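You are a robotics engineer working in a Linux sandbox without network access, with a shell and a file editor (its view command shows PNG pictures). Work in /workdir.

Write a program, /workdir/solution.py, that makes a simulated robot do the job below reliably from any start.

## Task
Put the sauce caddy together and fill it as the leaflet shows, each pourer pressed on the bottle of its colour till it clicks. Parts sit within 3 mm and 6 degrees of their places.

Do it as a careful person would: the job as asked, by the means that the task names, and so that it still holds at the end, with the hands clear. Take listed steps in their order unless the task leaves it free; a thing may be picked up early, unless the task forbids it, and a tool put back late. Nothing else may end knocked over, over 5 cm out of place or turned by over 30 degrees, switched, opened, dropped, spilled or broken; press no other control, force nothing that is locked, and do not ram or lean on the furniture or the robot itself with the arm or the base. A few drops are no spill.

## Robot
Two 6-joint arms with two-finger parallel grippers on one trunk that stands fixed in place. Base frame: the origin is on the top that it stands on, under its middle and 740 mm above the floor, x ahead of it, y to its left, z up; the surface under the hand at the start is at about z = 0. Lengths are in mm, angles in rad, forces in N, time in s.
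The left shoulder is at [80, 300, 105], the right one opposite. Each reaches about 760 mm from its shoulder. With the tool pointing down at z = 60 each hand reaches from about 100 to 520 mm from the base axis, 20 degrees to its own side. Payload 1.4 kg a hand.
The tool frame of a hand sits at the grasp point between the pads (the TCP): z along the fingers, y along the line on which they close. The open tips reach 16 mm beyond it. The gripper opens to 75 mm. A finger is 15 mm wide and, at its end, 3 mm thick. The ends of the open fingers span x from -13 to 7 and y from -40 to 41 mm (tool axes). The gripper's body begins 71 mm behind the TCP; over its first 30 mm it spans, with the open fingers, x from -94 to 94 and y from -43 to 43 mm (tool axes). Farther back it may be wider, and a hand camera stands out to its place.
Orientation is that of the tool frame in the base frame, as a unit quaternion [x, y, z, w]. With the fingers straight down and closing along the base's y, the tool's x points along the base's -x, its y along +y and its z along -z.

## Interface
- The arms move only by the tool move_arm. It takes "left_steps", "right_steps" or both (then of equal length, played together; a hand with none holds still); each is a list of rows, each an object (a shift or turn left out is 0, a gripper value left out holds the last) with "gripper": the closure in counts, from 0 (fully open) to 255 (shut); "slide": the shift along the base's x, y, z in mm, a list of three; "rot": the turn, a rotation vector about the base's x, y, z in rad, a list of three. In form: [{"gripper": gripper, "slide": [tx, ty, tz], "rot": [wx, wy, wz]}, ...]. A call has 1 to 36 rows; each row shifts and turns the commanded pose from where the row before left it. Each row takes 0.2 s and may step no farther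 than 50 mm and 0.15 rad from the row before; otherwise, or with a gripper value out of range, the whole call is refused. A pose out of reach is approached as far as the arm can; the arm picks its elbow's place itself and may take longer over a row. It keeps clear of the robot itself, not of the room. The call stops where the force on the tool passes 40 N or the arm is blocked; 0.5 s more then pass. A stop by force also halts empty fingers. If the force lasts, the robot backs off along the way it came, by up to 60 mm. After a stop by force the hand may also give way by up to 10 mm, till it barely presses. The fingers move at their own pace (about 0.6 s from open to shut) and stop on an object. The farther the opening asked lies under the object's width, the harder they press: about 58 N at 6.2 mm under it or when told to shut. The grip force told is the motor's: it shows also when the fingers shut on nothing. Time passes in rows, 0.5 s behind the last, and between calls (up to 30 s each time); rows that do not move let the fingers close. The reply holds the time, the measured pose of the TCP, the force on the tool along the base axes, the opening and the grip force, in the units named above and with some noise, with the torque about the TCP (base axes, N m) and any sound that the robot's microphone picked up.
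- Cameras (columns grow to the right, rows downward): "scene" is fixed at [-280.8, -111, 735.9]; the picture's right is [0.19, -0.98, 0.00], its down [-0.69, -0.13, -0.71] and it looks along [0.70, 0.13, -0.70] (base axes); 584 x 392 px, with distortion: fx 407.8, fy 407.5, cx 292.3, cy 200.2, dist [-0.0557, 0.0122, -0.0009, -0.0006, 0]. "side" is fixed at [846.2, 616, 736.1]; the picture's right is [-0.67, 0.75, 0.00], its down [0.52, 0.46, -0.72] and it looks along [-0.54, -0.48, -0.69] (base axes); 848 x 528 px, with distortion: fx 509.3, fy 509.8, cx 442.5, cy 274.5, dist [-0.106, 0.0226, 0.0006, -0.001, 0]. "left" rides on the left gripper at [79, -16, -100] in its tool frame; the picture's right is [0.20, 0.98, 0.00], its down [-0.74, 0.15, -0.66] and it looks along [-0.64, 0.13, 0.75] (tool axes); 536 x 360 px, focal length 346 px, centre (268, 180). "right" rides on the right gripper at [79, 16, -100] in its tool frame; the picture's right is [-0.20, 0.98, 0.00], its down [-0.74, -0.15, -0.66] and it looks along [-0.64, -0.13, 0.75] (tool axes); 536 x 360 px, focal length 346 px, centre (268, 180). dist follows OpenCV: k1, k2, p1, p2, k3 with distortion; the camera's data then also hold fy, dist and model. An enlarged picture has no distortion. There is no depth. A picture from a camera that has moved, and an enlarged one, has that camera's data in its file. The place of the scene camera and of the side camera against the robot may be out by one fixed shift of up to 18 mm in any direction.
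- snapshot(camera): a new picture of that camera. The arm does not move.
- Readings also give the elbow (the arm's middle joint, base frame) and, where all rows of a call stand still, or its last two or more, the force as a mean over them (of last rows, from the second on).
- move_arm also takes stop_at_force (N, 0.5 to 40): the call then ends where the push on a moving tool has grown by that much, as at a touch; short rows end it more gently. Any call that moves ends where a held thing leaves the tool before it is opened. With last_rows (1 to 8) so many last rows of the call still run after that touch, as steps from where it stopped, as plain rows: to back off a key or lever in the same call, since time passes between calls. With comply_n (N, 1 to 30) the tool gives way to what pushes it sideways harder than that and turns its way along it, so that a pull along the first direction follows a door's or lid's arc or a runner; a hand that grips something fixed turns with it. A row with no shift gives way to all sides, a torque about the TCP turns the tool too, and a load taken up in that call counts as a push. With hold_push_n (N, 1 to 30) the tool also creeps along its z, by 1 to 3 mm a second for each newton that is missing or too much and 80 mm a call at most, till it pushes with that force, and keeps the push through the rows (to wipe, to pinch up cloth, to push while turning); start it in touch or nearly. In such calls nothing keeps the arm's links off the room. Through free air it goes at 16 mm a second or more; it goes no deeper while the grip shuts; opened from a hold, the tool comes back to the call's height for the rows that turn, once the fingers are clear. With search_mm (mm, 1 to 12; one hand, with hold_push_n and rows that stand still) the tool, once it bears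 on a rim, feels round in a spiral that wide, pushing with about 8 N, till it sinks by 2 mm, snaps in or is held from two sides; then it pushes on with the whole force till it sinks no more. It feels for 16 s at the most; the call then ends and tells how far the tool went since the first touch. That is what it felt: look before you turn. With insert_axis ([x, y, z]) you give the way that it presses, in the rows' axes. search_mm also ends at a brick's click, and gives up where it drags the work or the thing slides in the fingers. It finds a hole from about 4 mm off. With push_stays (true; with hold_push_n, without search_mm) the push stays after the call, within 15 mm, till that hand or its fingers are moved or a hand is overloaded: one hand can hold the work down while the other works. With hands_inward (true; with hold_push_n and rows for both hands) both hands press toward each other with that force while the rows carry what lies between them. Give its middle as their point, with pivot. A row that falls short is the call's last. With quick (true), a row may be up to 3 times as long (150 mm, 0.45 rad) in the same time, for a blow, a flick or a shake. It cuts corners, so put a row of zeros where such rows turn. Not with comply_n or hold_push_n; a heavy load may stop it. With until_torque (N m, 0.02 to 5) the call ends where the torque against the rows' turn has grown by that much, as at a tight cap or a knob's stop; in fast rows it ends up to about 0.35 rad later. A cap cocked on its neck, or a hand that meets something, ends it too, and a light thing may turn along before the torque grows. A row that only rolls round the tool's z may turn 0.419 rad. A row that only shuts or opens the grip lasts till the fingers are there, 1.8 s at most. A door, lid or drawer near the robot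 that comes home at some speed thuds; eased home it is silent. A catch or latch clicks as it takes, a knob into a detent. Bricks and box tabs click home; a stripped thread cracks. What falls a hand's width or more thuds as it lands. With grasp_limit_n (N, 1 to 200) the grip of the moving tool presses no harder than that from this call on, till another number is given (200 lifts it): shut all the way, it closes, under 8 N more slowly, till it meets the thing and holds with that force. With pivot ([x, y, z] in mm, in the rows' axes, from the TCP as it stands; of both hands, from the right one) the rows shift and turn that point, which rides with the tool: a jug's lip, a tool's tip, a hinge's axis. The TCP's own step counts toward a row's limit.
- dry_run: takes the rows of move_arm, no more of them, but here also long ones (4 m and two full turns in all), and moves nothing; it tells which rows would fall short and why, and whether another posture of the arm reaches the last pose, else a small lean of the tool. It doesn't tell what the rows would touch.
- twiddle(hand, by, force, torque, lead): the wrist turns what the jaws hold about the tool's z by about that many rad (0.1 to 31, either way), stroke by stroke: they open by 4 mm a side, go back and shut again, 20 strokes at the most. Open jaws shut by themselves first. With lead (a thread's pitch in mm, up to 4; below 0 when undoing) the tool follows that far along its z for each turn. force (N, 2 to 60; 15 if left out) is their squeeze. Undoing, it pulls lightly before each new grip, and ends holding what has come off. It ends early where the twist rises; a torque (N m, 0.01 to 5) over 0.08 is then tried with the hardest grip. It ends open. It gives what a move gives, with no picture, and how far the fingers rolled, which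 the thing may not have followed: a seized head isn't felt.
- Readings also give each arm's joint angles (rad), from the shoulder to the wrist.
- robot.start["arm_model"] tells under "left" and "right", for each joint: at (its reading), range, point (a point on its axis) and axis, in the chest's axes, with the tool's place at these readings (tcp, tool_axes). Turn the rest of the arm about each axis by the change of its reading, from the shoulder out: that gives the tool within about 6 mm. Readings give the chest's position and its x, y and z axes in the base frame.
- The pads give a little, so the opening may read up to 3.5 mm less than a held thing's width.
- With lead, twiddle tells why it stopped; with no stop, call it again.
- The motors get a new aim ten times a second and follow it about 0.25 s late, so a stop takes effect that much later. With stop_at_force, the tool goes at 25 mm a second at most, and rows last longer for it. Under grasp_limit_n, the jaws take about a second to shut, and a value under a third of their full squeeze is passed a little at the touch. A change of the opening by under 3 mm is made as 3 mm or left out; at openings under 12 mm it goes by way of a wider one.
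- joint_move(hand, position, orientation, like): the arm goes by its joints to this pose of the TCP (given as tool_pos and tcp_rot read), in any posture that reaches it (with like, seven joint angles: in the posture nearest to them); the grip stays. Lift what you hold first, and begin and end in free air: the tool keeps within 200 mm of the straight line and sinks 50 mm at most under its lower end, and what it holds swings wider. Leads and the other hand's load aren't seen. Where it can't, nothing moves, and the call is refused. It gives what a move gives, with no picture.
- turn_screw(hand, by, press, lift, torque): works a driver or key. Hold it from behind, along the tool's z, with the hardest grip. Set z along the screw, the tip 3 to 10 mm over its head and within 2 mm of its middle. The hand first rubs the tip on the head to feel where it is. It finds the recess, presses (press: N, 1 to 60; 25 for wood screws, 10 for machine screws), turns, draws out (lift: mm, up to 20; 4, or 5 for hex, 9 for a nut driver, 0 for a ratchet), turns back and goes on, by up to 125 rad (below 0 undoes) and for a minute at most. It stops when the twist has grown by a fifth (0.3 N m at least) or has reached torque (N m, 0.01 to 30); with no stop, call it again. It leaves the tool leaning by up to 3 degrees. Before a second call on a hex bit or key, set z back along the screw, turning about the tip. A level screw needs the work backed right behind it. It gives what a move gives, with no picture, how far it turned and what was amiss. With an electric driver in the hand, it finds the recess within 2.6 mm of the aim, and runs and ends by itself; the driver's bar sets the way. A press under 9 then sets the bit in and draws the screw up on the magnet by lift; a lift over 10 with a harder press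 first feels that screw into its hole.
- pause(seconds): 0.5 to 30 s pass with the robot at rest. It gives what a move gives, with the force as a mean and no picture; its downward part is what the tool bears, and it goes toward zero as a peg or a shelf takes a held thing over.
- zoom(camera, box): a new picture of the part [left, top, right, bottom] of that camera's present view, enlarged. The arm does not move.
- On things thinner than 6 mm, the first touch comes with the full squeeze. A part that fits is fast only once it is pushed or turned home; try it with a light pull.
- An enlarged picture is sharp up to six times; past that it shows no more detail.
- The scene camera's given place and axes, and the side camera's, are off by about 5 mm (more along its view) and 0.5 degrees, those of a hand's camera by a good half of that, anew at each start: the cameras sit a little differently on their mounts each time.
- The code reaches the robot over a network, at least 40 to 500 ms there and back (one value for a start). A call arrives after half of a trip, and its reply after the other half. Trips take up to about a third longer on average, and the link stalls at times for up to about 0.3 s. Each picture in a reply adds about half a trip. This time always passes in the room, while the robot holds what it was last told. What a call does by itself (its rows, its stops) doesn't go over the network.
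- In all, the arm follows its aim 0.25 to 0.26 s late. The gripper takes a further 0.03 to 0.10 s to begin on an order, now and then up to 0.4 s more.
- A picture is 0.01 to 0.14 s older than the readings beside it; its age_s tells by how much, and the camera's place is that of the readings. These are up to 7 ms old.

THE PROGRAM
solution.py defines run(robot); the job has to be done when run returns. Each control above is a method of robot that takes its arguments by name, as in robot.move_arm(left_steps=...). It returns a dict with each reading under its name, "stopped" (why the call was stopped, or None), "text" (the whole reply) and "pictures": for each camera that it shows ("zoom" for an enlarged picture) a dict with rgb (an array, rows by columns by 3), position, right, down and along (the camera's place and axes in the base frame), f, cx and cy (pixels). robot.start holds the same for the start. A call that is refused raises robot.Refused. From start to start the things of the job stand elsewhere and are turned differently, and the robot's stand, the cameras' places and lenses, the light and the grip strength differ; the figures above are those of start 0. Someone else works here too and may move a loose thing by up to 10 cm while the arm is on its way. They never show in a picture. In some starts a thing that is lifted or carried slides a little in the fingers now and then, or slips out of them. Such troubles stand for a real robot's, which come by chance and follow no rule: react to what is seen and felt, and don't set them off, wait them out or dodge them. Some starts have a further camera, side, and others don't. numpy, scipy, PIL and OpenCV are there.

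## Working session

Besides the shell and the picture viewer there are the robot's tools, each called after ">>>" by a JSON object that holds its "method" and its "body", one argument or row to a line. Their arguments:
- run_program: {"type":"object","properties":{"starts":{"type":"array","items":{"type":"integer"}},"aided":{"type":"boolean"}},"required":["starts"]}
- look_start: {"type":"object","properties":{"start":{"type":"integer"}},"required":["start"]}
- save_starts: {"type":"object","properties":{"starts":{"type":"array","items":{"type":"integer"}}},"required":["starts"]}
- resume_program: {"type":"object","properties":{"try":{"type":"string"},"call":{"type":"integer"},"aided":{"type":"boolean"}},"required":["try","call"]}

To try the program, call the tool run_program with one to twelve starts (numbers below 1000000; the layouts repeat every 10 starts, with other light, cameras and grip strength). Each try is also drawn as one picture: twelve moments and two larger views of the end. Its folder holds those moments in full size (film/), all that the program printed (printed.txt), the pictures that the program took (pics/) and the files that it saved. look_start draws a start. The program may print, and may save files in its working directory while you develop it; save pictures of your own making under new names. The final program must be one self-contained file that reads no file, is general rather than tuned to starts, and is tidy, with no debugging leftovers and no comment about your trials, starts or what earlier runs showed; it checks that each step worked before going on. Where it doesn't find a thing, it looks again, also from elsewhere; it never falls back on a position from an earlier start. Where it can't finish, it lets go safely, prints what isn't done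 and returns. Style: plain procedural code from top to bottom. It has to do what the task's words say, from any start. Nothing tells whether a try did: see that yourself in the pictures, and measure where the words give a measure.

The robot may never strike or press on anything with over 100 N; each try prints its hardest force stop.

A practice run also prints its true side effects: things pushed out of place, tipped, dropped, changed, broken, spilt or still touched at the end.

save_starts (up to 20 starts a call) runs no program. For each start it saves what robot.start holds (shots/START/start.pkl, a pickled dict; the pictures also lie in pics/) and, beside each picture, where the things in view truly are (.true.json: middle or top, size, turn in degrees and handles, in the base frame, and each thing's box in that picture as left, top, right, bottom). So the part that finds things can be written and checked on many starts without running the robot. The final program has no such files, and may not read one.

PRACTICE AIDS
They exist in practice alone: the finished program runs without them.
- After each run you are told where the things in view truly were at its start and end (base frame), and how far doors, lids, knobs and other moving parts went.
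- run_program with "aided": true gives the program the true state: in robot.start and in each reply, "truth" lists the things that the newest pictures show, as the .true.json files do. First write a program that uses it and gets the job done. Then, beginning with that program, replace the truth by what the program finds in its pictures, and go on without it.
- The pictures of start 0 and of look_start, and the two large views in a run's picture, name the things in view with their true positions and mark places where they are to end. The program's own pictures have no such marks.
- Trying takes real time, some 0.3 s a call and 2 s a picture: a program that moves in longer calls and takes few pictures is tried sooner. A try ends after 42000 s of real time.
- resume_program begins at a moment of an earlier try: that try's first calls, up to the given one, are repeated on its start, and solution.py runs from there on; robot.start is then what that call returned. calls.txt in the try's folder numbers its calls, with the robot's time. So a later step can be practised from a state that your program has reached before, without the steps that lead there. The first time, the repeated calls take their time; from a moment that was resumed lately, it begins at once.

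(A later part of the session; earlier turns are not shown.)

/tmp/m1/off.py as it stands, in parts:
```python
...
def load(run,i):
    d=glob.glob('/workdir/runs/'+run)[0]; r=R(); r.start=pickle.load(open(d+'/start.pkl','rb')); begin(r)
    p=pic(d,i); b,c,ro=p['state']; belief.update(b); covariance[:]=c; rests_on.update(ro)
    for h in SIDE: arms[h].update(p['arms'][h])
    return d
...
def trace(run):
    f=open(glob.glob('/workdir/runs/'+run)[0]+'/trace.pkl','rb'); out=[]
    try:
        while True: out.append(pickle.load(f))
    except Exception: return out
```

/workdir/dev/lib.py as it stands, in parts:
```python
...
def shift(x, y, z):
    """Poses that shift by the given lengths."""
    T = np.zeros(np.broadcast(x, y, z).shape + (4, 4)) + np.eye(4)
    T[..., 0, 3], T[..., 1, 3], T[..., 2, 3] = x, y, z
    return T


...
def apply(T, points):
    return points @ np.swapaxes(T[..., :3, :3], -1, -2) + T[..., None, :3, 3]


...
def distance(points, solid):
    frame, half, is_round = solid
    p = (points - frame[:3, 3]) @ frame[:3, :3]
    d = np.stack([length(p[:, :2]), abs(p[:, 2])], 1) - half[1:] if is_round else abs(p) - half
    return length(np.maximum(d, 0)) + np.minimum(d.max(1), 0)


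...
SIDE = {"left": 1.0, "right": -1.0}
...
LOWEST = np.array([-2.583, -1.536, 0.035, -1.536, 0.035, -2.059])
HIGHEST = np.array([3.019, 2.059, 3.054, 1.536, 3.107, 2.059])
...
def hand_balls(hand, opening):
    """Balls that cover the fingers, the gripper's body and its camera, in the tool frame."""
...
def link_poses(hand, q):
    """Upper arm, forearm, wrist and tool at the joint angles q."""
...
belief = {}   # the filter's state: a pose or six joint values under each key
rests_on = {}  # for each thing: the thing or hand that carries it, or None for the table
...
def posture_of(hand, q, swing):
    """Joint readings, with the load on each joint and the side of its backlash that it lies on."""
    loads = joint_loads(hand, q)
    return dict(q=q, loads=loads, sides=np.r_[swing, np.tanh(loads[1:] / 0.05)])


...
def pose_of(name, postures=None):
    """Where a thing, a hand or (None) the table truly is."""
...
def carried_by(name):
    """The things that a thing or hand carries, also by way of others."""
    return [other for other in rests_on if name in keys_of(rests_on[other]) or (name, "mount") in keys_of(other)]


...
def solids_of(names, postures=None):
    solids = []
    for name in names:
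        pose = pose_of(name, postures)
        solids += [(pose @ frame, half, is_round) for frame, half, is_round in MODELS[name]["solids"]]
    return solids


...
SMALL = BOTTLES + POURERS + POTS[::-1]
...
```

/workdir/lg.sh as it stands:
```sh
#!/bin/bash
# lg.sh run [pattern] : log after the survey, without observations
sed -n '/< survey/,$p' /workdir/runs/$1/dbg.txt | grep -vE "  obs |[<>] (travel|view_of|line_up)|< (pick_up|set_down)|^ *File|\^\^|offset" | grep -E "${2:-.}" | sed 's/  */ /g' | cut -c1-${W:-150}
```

```bash
cd /workdir/dev; cat > t61.py <<'E'
from off import *
import re
out=[]
for d in sorted(glob.glob('/workdir/runs/02[5789]_start*')):
    run=d.split('/')[-1]; t=open(d+'/dbg.txt').read()
    for m in re.finditer(r'(\d+) seated (\w+ (?:pot|shaker|bottle)) ',t):
        n=m.group(2); ob=re.findall(r'obs (\d+) (left|right) '+n,t[max(0,m.start()-2500):m.start()])
        if not ob: continue
        load(run,int(ob[-1][0])); h=rests_on[n]
        if h not in SIDE or pose_of(n)[2,3]>15 or pose_of(n)[2,3]<5: continue
        T=shift(0,0,6-pose_of(n)[2,3])@pose_of(h); w=40 if abs(belief[n][2,3])>80 else 54
        b=hand_balls(h,w); P=apply(T,b[:,:3]); best=(99,)
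        for o in SMALL+['handle board']:
            if o==n or o in carried_by(n): continue
            g=np.min([distance(P,s) for s in solids_of([o])],0)-b[:,3]; k=g.argmin(); best=min(best,(round(g[k],1),o,b[k].round(0).tolist()))
        out.append((best,run,m.group(1),n,w))
out.sort(); print(len(out))
for o in out[:25]: print(o)
E
python3 t61.py
```

```text
353
((np.float64(-0.8), 'yellow bottle', [4.0, -30.0, 1.0, 3.0]), '025_start85', '990', 'blue bottle', 54)
((np.float64(0.1), 'blue bottle', [4.0, 30.0, 1.0, 3.0]), '028_start111', '672', 'yellow bottle', 54)
((np.float64(0.1), 'yellow bottle', [3.0, 31.0, -7.0, 4.0]), '029_start137', '1183', 'toothpick pot', 54)
((np.float64(0.2), 'toothpick pot', [-5.0, -31.0, -7.0, 4.0]), '028_start115', '1080', 'pepper shaker', 54)
((np.float64(0.5), 'pepper shaker', [2.0, -32.0, -16.0, 5.0]), '027_start23', '1377', 'toothpick pot', 54)
((np.float64(0.9), 'chilli pot', [4.0, -30.0, 1.0, 3.0]), '028_start119', '949', 'pepper shaker', 54)
((np.float64(0.9), 'yellow bottle', [3.0, 31.0, -7.0, 4.0]), '025_start84', '1439', 'toothpick pot', 54)
((np.float64(1.0), 'chilli pot', [-14.0, -31.0, -7.0, 4.0]), '028_start115', '858', 'pepper shaker', 54)
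((np.float64(1.0), 'red bottle', [-5.0, 31.0, -7.0, 4.0]), '025_start85', '1034', 'blue bottle', 54)
((np.float64(1.3), 'chilli pot', [-14.0, -31.0, -7.0, 4.0]), '029_start137', '1102', 'pepper shaker', 54)
((np.float64(1.6), 'chilli pot', [3.0, 31.0, -7.0, 4.0]), '028_start115', '1105', 'pepper shaker', 54)
((np.float64(1.6), 'pepper shaker', [2.0, -32.0, -16.0, 5.0]), '029_start131', '947', 'toothpick pot', 54)
((np.float64(1.6), 'red bottle', [5.0, 29.0, 8.0, 2.0]), '025_start85', '644', 'blue bottle', 54)
((np.float64(1.6), 'yellow pourer', [-35.0, 35.0, -37.0, 8.0]), '028_start111', '1183', 'blue bottle', 54)
((np.float64(1.9), 'red bottle', [-5.0, 31.0, -7.0, 4.0]), '027_start25', '622', 'blue bottle', 54)
((np.float64(1.9), 'red bottle', [3.0, -31.0, -7.0, 4.0]), '028_start111', '1121', 'blue bottle', 54)
((np.float64(1.9), 'red pourer', [-46.0, 35.0, -37.0, 8.0]), '027_start23', '1081', 'chilli pot', 54)
((np.float64(2.0), 'red bottle', [3.0, 31.0, -7.0, 4.0]), '028_start119', '471', 'blue bottle', 54)
((np.float64(2.1), 'pepper shaker', [-22.0, 31.0, -7.0, 4.0]), '028_start115', '894', 'toothpick pot', 54)
((np.float64(2.1), 'yellow bottle', [-3.0, 30.0, 1.0, 3.0]), '029_start137', '838', 'blue bottle', 54)
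((np.float64(2.2), 'handle board', [4.0, -23.0, 1.0, 3.0]), '027_start23', '730', 'red bottle', 40)
((np.float64(2.2), 'yellow pourer', [-4.0, -38.0, -49.0, 11.0]), '028_start113', '1238', 'blue bottle', 54)
((np.float64(2.3), 'handle board', [5.0, -29.0, 14.0, 2.0]), '027_start23', '598', 'blue bottle', 54)
((np.float64(2.3), 'handle board', [25.0, -5.0, -108.0, 8.0]), '028_start116', '915', 'toothpick pot', 54)
((np.float64(2.4), 'handle board', [-6.0, 29.0, 14.0, 2.0]), '027_start24', '1417', 'toothpick pot', 54)
```

```bash
cd /workdir; grep -h "offset" runs/029_start135/dbg.txt | cut -c1-200; cd dev; cat > t62.py <<'E'
# extreme joint readings per run, and tracking error of the resting pose against the command
from off import *
import re,os
np.set_printoptions(precision=1)
for d in sorted(glob.glob('/workdir/runs/02[4-9]_start*')):
    run=d.split('/')[-1]
    if not os.path.exists(d+'/end.pkl'): continue
    T=trace(run); b=pickle.load(open(d+'/end.pkl','rb'))[0]
    for h in SIDE:
        Q=np.degrees([np.delete(r[h+'_joint angles'],2) for c,st,k,r in T]); off=np.degrees(b[h,'offset'])
        if Q[:,3].max()>80: print(run,h,'q4 max %.1f off %.1f true %.1f'%(Q[:,3].max(),off[3],Q[:,3].max()+off[3]),'n>80',(Q[:,3]>80).sum(), 'q6 at max %.0f q5 %.0f'%(Q[Q[:,3].argmax(),5],Q[Q[:,3].argmax(),4]))
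E
python3 t62.py | sort -k5 -n | awk 'NR%2==0 || /135/' | tail -50
```

```text
1844 left offset [-2.36, 0.26, -0.7, 4.15, -1.59, -1.27] sag [0.0, 0.04, 0.07, 0.52, 1.34, -0.02] backlash [-0.04, 0.37, -0.0, 0.02, 0.06, -0.01] slack [-0.03, -0.01, -0.01, -0.01, 0.03, -0.01] eye [ 
1844 right offset [2.07, 1.03, -1.24, -1.56, 0.14, -1.35] sag [0.0, 0.03, 0.11, 0.22, 1.01, -0.02] backlash [-0.09, 0.0, -0.0, 0.05, 0.11, -0.01] slack [-0.02, -0.01, -0.01, -0.0, 0.02, -0.0] eye [-3.
024_start72 right q4 max 81.2 off 0.8 true 82.0 n>80 4 q6 at max -11 q5 86
027_start25 left q4 max 81.2 off 4.1 true 85.3 n>80 5 q6 at max 73 q5 106
029_start143 left q4 max 81.2 off -0.9 true 80.2 n>80 4 q6 at max 0 q5 90
028_start115 left q4 max 81.3 off 4.2 true 85.5 n>80 7 q6 at max -35 q5 92
024_start70 left q4 max 81.4 off -1.0 true 80.4 n>80 5 q6 at max -29 q5 94
028_start119 left q4 max 81.4 off 0.9 true 82.4 n>80 4 q6 at max -28 q5 92
025_start84 left q4 max 81.5 off -2.0 true 79.5 n>80 2 q6 at max 0 q5 90
026_start12 right q4 max 81.5 off 1.4 true 82.8 n>80 4 q6 at max -70 q5 59
027_start22 left q4 max 81.5 off 1.4 true 82.9 n>80 8 q6 at max -55 q5 91
027_start24 left q4 max 81.5 off -2.0 true 79.5 n>80 3 q6 at max 99 q5 79
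029_start137 left q4 max 81.5 off -0.3 true 81.2 n>80 4 q6 at max 98 q5 59
024_start73 left q4 max 81.6 off -0.8 true 80.8 n>80 117 q6 at max -26 q5 89
028_start123 left q4 max 81.6 off -0.8 true 80.8 n>80 3 q6 at max 32 q5 117
024_start72 left q4 max 81.7 off 1.4 true 83.1 n>80 7 q6 at max -55 q5 91
029_start134 left q4 max 81.7 off -2.4 true 79.3 n>80 3 q6 at max -39 q5 68
025_start82 left q4 max 81.8 off 1.9 true 83.8 n>80 4 q6 at max -84 q5 59
024_start56 left q4 max 82.0 off 4.2 true 86.2 n>80 4 q6 at max -93 q5 59
027_start21 left q4 max 82.0 off 2.3 true 84.3 n>80 7 q6 at max 78 q5 123
028_start116 left q4 max 82.0 off 4.0 true 86.0 n>80 3 q6 at max -58 q5 86
029_start130 left q4 max 82.1 off -1.0 true 81.1 n>80 4 q6 at max -39 q5 80
028_start123 right q4 max 82.2 off -2.1 true 80.1 n>80 8 q6 at max 12 q5 90
029_start133 right q4 max 82.2 off -2.0 true 80.2 n>80 10 q6 at max 12 q5 90
024_start56 right q4 max 82.3 off -1.2 true 81.1 n>80 4 q6 at max 0 q5 90
026_start15 right q4 max 82.3 off -1.1 true 81.2 n>80 13 q6 at max 12 q5 90
027_start26 right q4 max 82.3 off -1.0 true 81.3 n>80 8 q6 at max 0 q5 90
028_start119 right q4 max 82.3 off -1.0 true 81.2 n>80 9 q6 at max 0 q5 90
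029_start135 right q4 max 82.3 off -1.6 true 80.7 n>80 7 q6 at max 12 q5 90
029_start136 right q4 max 82.3 off -1.3 true 81.0 n>80 4 q6 at max 0 q5 90
025_start85 left q4 max 82.5 off 4.1 true 86.6 n>80 5 q6 at max 67 q5 90
025_start84 right q4 max 82.6 off -3.6 true 79.0 n>80 57 q6 at max 1 q5 90
027_start20 left q4 max 82.8 off -1.2 true 81.6 n>80 8 q6 at max -65 q5 97
029_start131 left q4 max 83.0 off 2.4 true 85.4 n>80 4 q6 at max 32 q5 81
029_start139 right q4 max 83.1 off -1.2 true 81.9 n>80 11 q6 at max 10 q5 91
029_start134 right q4 max 83.2 off -3.5 true 79.7 n>80 10 q6 at max 13 q5 95
028_start117 right q4 max 83.4 off -1.3 true 82.1 n>80 88 q6 at max -95 q5 101
025_start88 left q4 max 83.5 off -1.1 true 82.4 n>80 14 q6 at max 34 q5 92
028_start118 left q4 max 83.9 off -1.1 true 82.8 n>80 10 q6 at max 44 q5 76
025_start70 left q4 max 84.1 off -1.1 true 83.0 n>80 5 q6 at max 86 q5 77
027_start25 right q4 max 84.3 off -1.6 true 82.7 n>80 9 q6 at max -89 q5 102
029_start131 right q4 max 84.4 off -0.2 true 84.2 n>80 9 q6 at max -23 q5 105
029_start135 left q4 max 84.4 off 4.1 true 88.5 n>80 161 q6 at max 97 q5 96
026_start11 left q4 max 84.5 off 2.2 true 86.8 n>80 79 q6 at max -76 q5 63
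027_start24 right q4 max 84.6 off -3.7 true 80.9 n>80 7 q6 at max -30 q5 103
028_start116 right q4 max 84.8 off -1.4 true 83.4 n>80 8 q6 at max -104 q5 99
026_start11 right q4 max 85.1 off -0.8 true 84.3 n>80 39 q6 at max -77 q5 98
025_start87 right q4 max 85.5 off -1.4 true 84.0 n>80 7 q6 at max -104 q5 40
026_start14 right q4 max 85.9 off -3.7 true 82.2 n>80 14 q6 at max 48 q5 98
026_start13 right q4 max 86.2 off -1.9 true 84.3 n>80 9 q6 at max 109 q5 69
027_start23 right q4 max 86.7 off -2.0 true 84.7 n>80 20 q6 at max 57 q5 106
025_start85 right q4 max 87.5 off -1.6 true 85.8 n>80 13 q6 at max -83 q5 109
```

```bash
cd /workdir/dev; python3 - <<'E'
from off import *
T=trace('029_start135')
for c,st,k,r in T:
    if c in (861,865,866,872): print(c,{a:b for a,b in r.items() if a!='truth' and 'right' not in a and 'chest' not in a and 'arm_model' not in a},'\n')
import collections
print(collections.Counter(a for c,st,k,r in T for a in r))
s=pickle.load(open('/workdir/runs/029_start135/start.pkl','rb')); print(s['arm_model']['left'])
E
```

```text
861 {'stopped': None, 'time': 1290.0, 'left_tool_pos': [442.7, 52.3, 125.6], 'left_tcp_rot': [-0.062, 0.99, -0.011, 0.123], 'left_force': [-1.8, 1.3, -2.1], 'left_wrist_torque': [0.0, -0.02, -0.03], 'left_width': 43.6, 'left_grasp_force': 32.9, 'left_joint angles': [0.56, 0.723, 0.0, 0.82, 1.384, 1.696, 0.672], 'left_elbow': [224.9, 197.0, 303.1], "left joints allow a turn about the tool's z of": [2.793, -1.396]} 

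865 {'stopped': None, 'time': 1294.0, 'left_tool_pos': [461.8, 31.4, 118.1], 'left_tcp_rot': [-0.062, 0.99, -0.04, 0.12], 'left_force': [-4.9, 2.9, -5.2], 'left_wrist_torque': [-0.26, -0.48, 0.0], 'left_width': 43.6, 'left_grasp_force': 31.8, 'left_joint angles': [0.559, 0.866, 0.0, 0.602, 1.433, 1.646, 0.675], 'left_elbow': [246.9, 183.1, 276.1], "left joints allow a turn about the tool's z of": [0.0, -1.396]} 

866 {'stopped': None, 'time': 1295.2, 'left_tool_pos': [458.7, 33.0, 116.8], 'left_tcp_rot': [-0.062, 0.991, -0.037, 0.113], 'left_force': [4.7, -3.1, -1.0], 'left_wrist_torque': [-0.21, -0.35, -0.02], 'left_width': 43.6, 'left_grasp_force': 32.5, 'left_joint angles': [0.559, 0.859, 0.0, 0.618, 1.436, 1.642, 0.675], 'left_elbow': [247.2, 184.1, 277.0], "left joints allow a turn about the tool's z of": [0.0, -1.396]} 

872 {'stopped': None, 'time': 1302.6, 'left_tool_pos': [462.5, 30.2, 120.2], 'left_tcp_rot': [-0.063, 0.99, -0.045, 0.121], 'left_force': [-4.9, 3.0, -4.1], 'left_wrist_torque': [-0.2, -0.27, 0.0], 'left_width': 43.4, 'left_grasp_force': 32.2, 'left_joint angles': [0.557, 0.864, 0.0, 0.599, 1.429, 1.637, 0.675], 'left_elbow': [246.9, 183.0, 277.1], "left joints allow a turn about the tool's z of": [0.175, -1.396]} 

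Counter({'stopped': 811, 'time': 811, 'left_tool_pos': 811, 'left_tcp_rot': 811, 'left_force': 811, 'left_wrist_torque': 811, 'left_width': 811, 'left_grasp_force': 811, 'left_joint angles': 811, 'left_elbow': 811, 'right_tool_pos': 811, 'right_tcp_rot': 811, 'right_force': 811, 'right_wrist_torque': 811, 'right_width': 811, 'right_grasp_force': 811, 'right_joint angles': 811, 'right_elbow': 811, 'chest position': 811, 'chest axes': 811, 'truth': 811, "left joints allow a turn about the tool's z of": 722, 'left_mean force': 188, 'right_mean force': 188, "right joints allow a turn about the tool's z of": 89, 'stopped in row 3 (left hand)': 15, 'heard': 3, 'stopped in row 2 (left hand)': 3, 'stopped in row 4 (left hand)': 3, 'stopped in row 8 (left hand)': 1})
{'at': [0.00384, 0.42918, 0.0, 1.34443, 1.36118, 1.56626, 0.00593], 'range': [[-2.58309, 3.01942], [-1.53589, 2.05949], [0.0, 0.0], [0.03491, 3.05433], [-1.53589, 1.53589], [0.03491, 3.10669], [-2.05949, 2.05949]], 'point': [[60.0, 300.0, -40.9], [80.0, 299.9, 0.0], [80.0, 299.9, 0.0], [189.8, 299.5, 240.1], [441.9, 298.5, 249.5], [481.9, 298.3, 175.8], [442.6, 298.3, 140.2]], 'axis': [[0.0, 0.0, -1.0], [0.0039, 1.0, 0.0], [0.0, 0.0, 0.0], [0.0039, 1.0, 0.0], [0.0039, 1.0, 0.0], [1.0, -0.0039, 0.0068], [-0.0068, 0.0045, 1.0]], 'slides': [False, False, False, False, False, False, False], 'tcp': [399.5, 297.7, 8.9], 'tool_axes': [[-1.0, -0.002, -0.0068], [-0.002, 1.0, -0.0046], [0.0068, -0.0045, -1.0]]}
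```

```bash
cd /workdir/dev; cat > t63.py <<'E'
from off import *
import re,os
np.set_printoptions(precision=1)
rows=[]
for d in sorted(glob.glob('/workdir/runs/02[4-9]_start*')):
    run=d.split('/')[-1]
    if not os.path.exists(d+'/end.pkl'): continue
    T=trace(run); b=pickle.load(open(d+'/end.pkl','rb'))[0]
    for h in SIDE:
        for c,st,k,r in T:
            if h+'_steps' not in k: continue
            q=np.delete(r[h+'_joint angles'],2); P=posture_of(h,q,0)
            tr=q+b[h,'offset']+b[h,'sag']*P['loads']+b[h,'backlash']*P['sides']
            ax=link_poses(h,q)[2][:3,1]; tq=np.array(r[h+'_wrist_torque'])@ax
            rows.append((run,h,c,np.degrees(q),np.degrees(tr),tq,r.get(h+" joints allow a turn about the tool's z of")))
pickle.dump(rows,open('/tmp/rows.pkl','wb'))
tr=np.array([r[4] for r in rows]); q=np.array([r[3] for r in rows]); tq=np.array([r[5] for r in rows])
for lo in range(78,90):
    m=(tr[:,3]>=lo)&(tr[:,3]<lo+1)
    if m.any(): print(lo,m.sum(),'torque mean %.2f min %.2f max %.2f'%(tq[m].mean(),tq[m].min(),tq[m].max()),sorted({r[0][4:]+r[1][0] for r,x in zip(rows,m) if x})[:6])
print('true min',tr.min(0),'max',tr.max(0)); print('read min',q.min(0),'max',q.max(0)); print(np.degrees(LOWEST),np.degrees(HIGHEST))
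for r in rows:
    if r[0]=='029_start135' and r[1]=='left' and r[3][3]>82.8: print(r[2],r[3],r[4][3].round(1),round(r[5],2),r[6])
E
python3 t63.py
```

```text
78 363 torque mean -0.00 min -0.08 max 0.08 ['start10l', 'start10r', 'start110l', 'start110r', 'start111r', 'start112l']
79 334 torque mean -0.00 min -0.08 max 0.07 ['start10l', 'start10r', 'start110l', 'start110r', 'start111l', 'start111r']
80 193 torque mean -0.02 min -1.00 max 0.10 ['start10l', 'start10r', 'start110l', 'start110r', 'start111l', 'start111r']
81 123 torque mean -0.01 min -1.07 max 0.06 ['start110l', 'start111l', 'start111r', 'start112r', 'start113l', 'start113r']
82 114 torque mean -0.01 min -0.83 max 0.08 ['start111l', 'start112l', 'start112r', 'start113r', 'start115l', 'start115r']
83 80 torque mean -0.01 min -0.36 max 0.05 ['start10l', 'start111l', 'start111r', 'start112l', 'start115l', 'start116l']
84 38 torque mean -0.01 min -0.06 max 0.04 ['start115l', 'start11r', 'start131r', 'start135l', 'start136l', 'start13r']
85 90 torque mean -0.12 min -0.45 max 0.04 ['start10r', 'start115l', 'start116l', 'start12l', 'start131l', 'start135l']
86 56 torque mean -0.18 min -0.54 max 0.04 ['start116l', 'start11l', 'start135l', 'start147l', 'start15l', 'start56l']
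87 7 torque mean -0.03 min -0.05 max -0.01 ['start12l', 'start135l', 'start15l', 'start26l']
88 47 torque mean -0.12 min -0.27 max 0.00 ['start135l', 'start16l']
true min [ -66.   -59.1   17.6  -64.    14.7 -116.7] max [165.4  67.6 167.   88.6 178.9 119.9]
read min [ -67.   -59.5   18.3  -63.2   14.3 -117.7] max [164.7  66.7 166.2  87.5 175.1 116. ]
[-148.  -88.    2.  -88.    2. -118.] [173. 118. 175.  88. 178. 118.]
1028 [28.6 38.5 52.7 84.2 94.3 95.3] 88.5 -0.14 [0.175, -0.349]
1032 [29.7 38.7 54.5 84.1 94.8 96.1] 88.3 -0.01 [0.349, -0.349]
1033 [29.7 38.9 53.5 84.3 94.8 96.2] 88.5 -0.12 [0.349, -0.349]
1034 [29.7 38.6 55.9 83.  94.8 96.2] 87.2 -0.01 [0.524, -0.349]
1035 [29.6 39.1 52.7 84.3 94.8 96.2] 88.5 -0.13 [0.175, -0.349]
1042 [29.7 38.9 53.8 84.2 94.8 96.2] 88.4 -0.05 [0.175, -0.349]
1043 [29.9 38.6 54.2 84.2 95.3 96.7] 88.4 -0.09 [0.349, -0.349]
1044 [30.  38.7 53.9 84.2 95.3 96.7] 88.4 -0.08 [0.175, -0.349]
1045 [29.9 38.9 53.5 84.2 95.3 96.7] 88.4 -0.09 [0.175, -0.349]
1046 [29.9 38.9 53.4 84.2 95.3 96.7] 88.4 -0.08 [0.175, -0.349]
1047 [30.1 39.2 53.2 84.3 95.4 96.5] 88.5 -0.1 [0.175, -0.349]
1049 [30.2 38.9 52.8 84.4 95.7 96.7] 88.6 -0.16 [0.175, -0.349]
1054 [30.3 39.  53.1 84.3 95.7 96.7] 88.5 -0.12 [0.175, -0.349]
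1055 [30.2 38.9 53.8 84.3 95.6 96.7] 88.5 -0.11 [0.175, -0.349]
1056 [30.2 39.2 53.  84.3 95.4 96.7] 88.5 -0.14 [0.175, -0.349]
1057 [30.2 39.1 53.4 84.3 95.4 96.7] 88.5 -0.14 [0.175, -0.349]
1058 [30.3 39.  54.9 84.2 95.4 96.8] 88.4 -0.02 [0.349, -0.349]
1059 [30.3 39.2 52.6 84.4 95.4 96.8] 88.6 -0.21 [0.175, -0.349]
1064 [29.9 39.1 53.5 84.3 95.4 96.6] 88.5 -0.15 [0.175, -0.349]
1065 [29.8 39.1 53.2 84.4 95.4 96.1] 88.6 -0.21 [0.175, -0.349]
1066 [29.9 39.3 52.7 84.4 95.3 96.2] 88.6 -0.27 [0.175, -0.349]
1067 [29.9 39.1 53.8 84.4 95.3 96.2] 88.6 -0.17 [0.175, -0.349]
1068 [29.9 39.  53.6 84.4 95.3 96.5] 88.6 -0.22 [0.175, -0.349]
1069 [29.9 38.8 55.2 83.9 95.4 96.6] 88.1 0.0 [0.349, -0.349]
1070 [29.9 39.3 52.6 84.3 95.4 96.6] 88.5 -0.17 [0.175, -0.349]
1077 [30.1 39.2 53.4 84.3 95.4 96.6] 88.5 -0.15 [0.175, -0.349]
1078 [30.1 38.7 54.  84.4 95.4 96.6] 88.6 -0.1 [0.175, -0.349]
1080 [30.1 38.4 54.3 84.4 95.4 96.8] 88.6 -0.12 [0.175, -0.349]
1085 [29.9 39.2 53.3 84.3 95.  96.8] 88.5 -0.09 [0.175, -0.349]
1086 [29.9 39.2 53.3 84.3 95.1 96.8] 88.5 -0.11 [0.175, -0.349]
1087 [29.9 39.5 52.5 84.3 95.1 96.5] 88.5 -0.14 [0.175, -0.349]
1088 [29.9 39.6 52.3 84.3 95.  96.5] 88.5 -0.19 [0.175, -0.349]
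1089 [29.9 39.4 53.  84.3 95.  96.5] 88.5 -0.22 [0.175, -0.349]
1090 [29.9 39.2 55.  83.7 95.1 96.5] 87.9 -0.05 [0.349, -0.349]
1091 [30.  39.7 51.6 84.3 95.1 96.5] 88.5 -0.25 [0.175, -0.349]
1096 [29.7 38.7 54.2 84.3 95.1 96.4] 88.5 -0.09 [0.175, -0.349]
1097 [29.7 38.8 53.7 84.4 95.1 96.4] 88.6 -0.14 [0.175, -0.349]
1098 [29.7 38.4 54.6 84.3 95.1 96.4] 88.5 -0.07 [0.175, -0.349]
1099 [29.4 38.5 54.3 84.2 94.9 95.8] 88.4 -0.12 [0.175, -0.349]
1100 [29.6 38.5 54.3 84.3 95.  96. ] 88.5 -0.08 [0.175, -0.349]
1101 [29.5 38.2 54.9 84.1 94.8 96.3] 88.3 -0.01 [0.349, -0.349]
1103 [29.5 38.3 54.5 84.2 94.7 96.2] 88.4 -0.08 [0.175, -0.349]
1110 [29.8 39.  53.6 84.2 94.8 96.5] 88.4 -0.08 [0.175, -0.349]
1111 [30.  38.9 53.8 84.2 94.8 96.6] 88.4 -0.07 [0.349, -0.349]
1112 [30.  39.  53.8 84.2 94.8 96.6] 88.4 -0.06 [0.349, -0.349]
1113 [30.  39.  53.3 84.2 94.9 96.6] 88.4 -0.07 [0.349, -0.349]
1114 [30.1 38.6 54.3 84.2 94.8 96.7] 88.4 -0.06 [0.349, -0.349]
1115 [30.1 38.6 54.4 84.2 94.8 96.7] 88.4 -0.06 [0.349, -0.349]
1132 [29.8 38.5 54.2 83.6 95.  96.3] 87.8 -0.04 [0.349, -0.349]
1138 [29.8 38.5 54.2 83.6 95.  96.3] 87.8 -0.04 [0.349, -0.349]
```

```bash
cd /workdir/dev; python3 - <<'E'
import pickle,numpy as np
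np.set_printoptions(precision=1,suppress=True,linewidth=200)
rows=pickle.load(open('/tmp/rows.pkl','rb')); last=None;n=0
for r in rows:
    if r[5]<-0.2 and r[4][3]>78:
        key=(r[0],r[1],r[2]//40)
        if key!=last: print(r[0],r[1],r[2],r[3],r[4][3].round(1),round(r[5],2),r[6])
        last=key
print('--- free at high q4')
last=None
for r in rows:
    if r[5]>-0.06 and r[4][3]>85.8:
        key=(r[0],r[1],r[2]//40)
        if key!=last: print(r[0],r[1],r[2],r[3],r[4][3].round(1),round(r[5],2),r[6])
        last=key
E
W=170 ../lg.sh 029_start135 'lined|lowered|gripped|plan|placed' | sed -n '/ 823 plan/,/1258 plan/p' | cut -c1-120
```

```text
027_start26 left 1146 [144.7 -59.  118.9  78.3  63.8 -28.3] 83.2 -0.36 [0.175, -0.175]
029_start135 left 865 [32.  49.6 34.5 82.1 94.3 38.7] 86.5 -0.54 [0.0, -1.396]
029_start135 left 880 [31.9 50.  33.8 81.8 93.7 38.7] 86.2 -0.5 [0.175, -1.396]
029_start135 left 922 [31.9 50.2 33.6 81.7 93.7 38.5] 86.1 -0.28 [0.349, -1.396]
029_start135 left 960 [31.9 49.7 34.9 81.9 93.5 38.7] 86.2 -0.2 [0.175, -1.396]
029_start135 left 1000 [31.8 51.3 31.3 81.1 93.4 38.7] 85.5 -0.39 [0.175, -1.396]
029_start135 left 1059 [30.3 39.2 52.6 84.4 95.4 96.8] 88.6 -0.21 [0.175, -0.349]
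029_start135 left 1089 [29.9 39.4 53.  84.3 95.  96.5] 88.5 -0.22 [0.175, -0.349]
--- free at high q4
024_start56 left 25 [-21.9 -18.6  99.8  82.   58.8 -92.6] 86.3 0.03 [0.349, -4.014]
025_start81 right 706 [27.2 44.2 40.9 85.9 94.8 34. ] 86.0 -0.02 [1.396, -2.793]
025_start85 left 14 [ 75.8  -2.9  79.8  81.4 101.4  34.9] 85.8 0.03 [2.793, -1.396]
025_start85 left 701 [25.  29.4 64.3 82.5 90.1 67.3] 86.8 -0.01 [3.316, -0.873]
025_start85 right 298 [ 80.1  37.6  55.6  87.5 109.3 -83.3] 85.8 0.02 [0.0, -0.524]
026_start11 left 1848 [ 33.   36.7  44.7  84.4  62.6 -76.5] 86.8 -0.04 [0.698, -0.175]
026_start12 left 383 [ 52.2  34.9  55.5  84.5 110.1 -93. ] 86.0 -0.01 [0.349, -0.349]
026_start12 left 437 [ 47.    8.   83.9  86.3  88.2 -92.1] 87.7 -0.02 [0.349, -0.698]
026_start15 left 66 [ 52.9 -28.2 115.2  81.6  77.5 -96.3] 86.0 -0.01 [0.349, -4.189]
026_start15 left 411 [ 59.9   0.9  93.4  81.7 100.2 -50.4] 86.1 0.04 [1.047, -3.142]
026_start15 left 576 [22.9 16.1 64.1 83.3 93.  58.1] 87.8 -0.03 [3.142, -1.047]
026_start16 left 253 [ 23.3  -1.8  90.4  84.7  84.9 -30.3] 88.5 -0.05 [1.571, -2.793]
027_start26 left 868 [ 12.2  -5.   91.4  83.1  87.8 -12.3] 87.1 -0.05 [1.92, -2.443]
028_start115 left 19 [ 37.7  -7.2  79.9  81.3  91.7 -35.2] 86.0 0.0 [1.396, -2.793]
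028_start116 left 664 [ 51.7  31.4  53.6  82.   85.8 -58.3] 86.2 -0.05 [1.047, -3.142]
029_start135 left 70 [163.2   1.7  89.6  81.7 115.1 104.8] 86.0 0.03 [2.269, -0.175]
029_start135 left 871 [31.9 48.1 38.6 82.2 93.8 38.7] 86.5 -0.05 [2.793, -1.396]
029_start135 left 897 [31.8 49.5 35.6 81.6 93.8 38.4] 85.9 -0.03 [2.793, -1.396]
029_start135 left 943 [31.6 49.  35.8 81.5 93.7 38.5] 85.8 -0.0 [2.793, -1.396]
029_start135 left 961 [31.9 49.5 35.7 81.6 93.5 38.8] 85.9 -0.04 [2.793, -1.396]
029_start135 left 1005 [31.5 49.  36.2 81.7 93.4 38.4] 86.1 -0.03 [2.793, -1.396]
029_start135 left 1042 [29.7 38.9 53.8 84.2 94.8 96.2] 88.4 -0.05 [0.175, -0.349]
029_start135 left 1090 [29.9 39.2 55.  83.7 95.1 96.5] 87.9 -0.05 [0.349, -0.349]
029_start135 left 1132 [29.8 38.5 54.2 83.6 95.  96.3] 87.8 -0.04 [0.349, -0.349]
029_start147 left 998 [21.5 50.7 41.3 86.9 58.5 97.7] 86.5 0.0 [0.0, -0.349]
029_start147 left 1000 [21.6 51.  41.2 86.5 58.2 97.7] 86.1 0.04 [0.0, -0.349]
 823 plan blue pourer left cost 0.9 tilt 10
 838 gripped blue pourer width 27.7 force 54.7
 870 lined blue pourer bel [-0. 0.2 17.2] lean 0.1 true [ 0.9 -0.1 16.5] tilt 0 0 F [ 0.1 1.1 -0.5] bot [ 1.5 1.1 -0. ]
 881 lowered blue pourer bel [0.1 0.9 9.7] lean 0.1 true [-0.1 0.9 8.5] tilt 0 0 F [-1. -2. 4.7] bot [ 0.5 1.1 -0. ]
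 908 lined blue pourer bel [ 0. 0.1 17.5] lean 0.1 true [ 0.8 0. 16.5] tilt 0 0 F [-0.7 -0.4 -1.3] bot [ 1. 0.5 -0. ]
 916 lowered blue pourer bel [ 0.6 0.6 10.9] lean 0.1 true [1.8 1. 9.5] tilt 0 0 F [-0.1 -2.4 5.5] bot [ 1. 1.5 -0. ]
 938 lined blue pourer bel [-0.4 -0.5 16.8] lean 0.3 true [ 1.8 0.1 15.5] tilt 1 0 F [ 2.1 -1.7 0.7] bot [ 1.2 0.6 -0. ]
 952 lowered blue pourer bel [0.2 0.1 9.4] lean 0.4 true [ 1.8 -0.9 10.5] tilt 0 0 F [-0.9 -1.2 8.6] bot [1.2 0.6 1. ]
 971 lined blue pourer bel [ 0.4 1. 16.9] lean 0.4 true [ 2.7 1.1 15.5] tilt 1 0 F [-0.3 -1.3 0. ] bot [ 1.5 0.6 -0. ]
 979 lowered blue pourer bel [ 1.4 0.8 12.2] lean 0.4 true [ 3.7 0.1 12.5] tilt 0 0 F [ 0.1 -1.9 5.5] bot [1.5 0.6 1. ]
1003 lined blue pourer bel [-1.6 -0.4 17. ] lean 0.4 true [-0.3 0.1 16.5] tilt 1 0 F [-1.1 1.3 -0.8] bot [ 0.8 0.7 -0.1]
1018 lowered blue pourer bel [-2.3 -0.1 4.1] lean 0.4 true [-0.3 0.1 3.5] tilt 0 0 F [ 0. -0.8 1.4] bot [ 0.8 0.7 -0.1]
1054 placed blue bottle bel [-0.9 -1. 0.1] lean 0.1 true [-1.4 -1. -0.1] tilt 0 0
1054 plan yellow pourer left cost 0.6 tilt 10
1072 gripped yellow pourer width 27.9 force 54.4
1099 lined yellow pourer bel [ 0.2 -0.4 17.2] lean 0.2 true [ 0.9 -1. 15.5] tilt 0 0 F [ 0.3 -0.7 0.4] bot [1. 0.8 0.1]
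1108 lowered yellow pourer bel [ 0.2 0.5 10. ] lean 0.4 true [ 0.9 -0. 10.5] tilt 0 0 F [-1.4 0.3 5. ] bot [1. 0.8 1.1]
1130 lined yellow pourer bel [ 0.5 -0.1 16.9] lean 0.7 true [ 0.8 0. 15.5] tilt 0 0 F [ 0.1 0.3 -0.9] bot [ 1. 0.8 -0. ]
1144 lowered yellow pourer bel [-0. 0.7 9.8] lean 0.3 true [ 0.8 0. 10.5] tilt 0 0 F [-0.9 -1.4 7.6] bot [1. 0.8 1. ]
1162 lined yellow pourer bel [ 0. -0.8 16.8] lean 0.4 true [ 0.8 -1. 15.5] tilt 0 0 F [-0.1 -0.1 0.7] bot [ 1. 0.7 -0.1]
1171 lowered yellow pourer bel [ 0.1 -0.3 10.3] lean 0.2 true [ 1.8 0. 10.5] tilt 0 0 F [-0.2 -1.6 5.2] bot [1. 0.7 0.9]
1178 lined yellow pourer bel [ 1.3 0.5 16.7] lean 0.4 true [ 1.8 1. 15.5] tilt 0 0 F [ 0.2 -0.3 0. ] bot [ 1.3 0.9 -0.1]
1188 lowered yellow pourer bel [ 0.3 0.5 11.4] lean 0.2 true [ 1.8 1. 11.5] tilt 0 0 F [-0.1 -1.4 5.5] bot [1.3 0.9 0.9]
1210 lined yellow pourer bel [-1.4 0. 16.6] lean 0.3 true [-1.2 -1. 15.5] tilt 0 0 F [-0.3 0.5 -0.5] bot [ 1. 0.6 -0.2]
1225 lowered yellow pourer bel [-2. -0.3 4.5] lean 0.6 true [-0.2 0. 3.5] tilt 1 0 F [-0.5 1. 0.5] bot [ 1. 0.6 -0.2]
1258 placed yellow bottle bel [ 0.4 -0.8 -0. ] lean 0.1 true [-0.3 -1.4 -0.1] tilt 0 0
1258 plan chilli pot left cost 0.9 tilt 10
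```

```bash
cd /workdir/dev; awk '$1>=1290 && $1<=1312' ../runs/029_start135/dbg.txt | grep obs | awk '{print $1,$3,$4}' | sort -u | head -20
```

```text
1290 302 left
1290 303 scene
1290 304 side
1306 306 left
1306 307 scene
1306 308 side
1306 309 right
```

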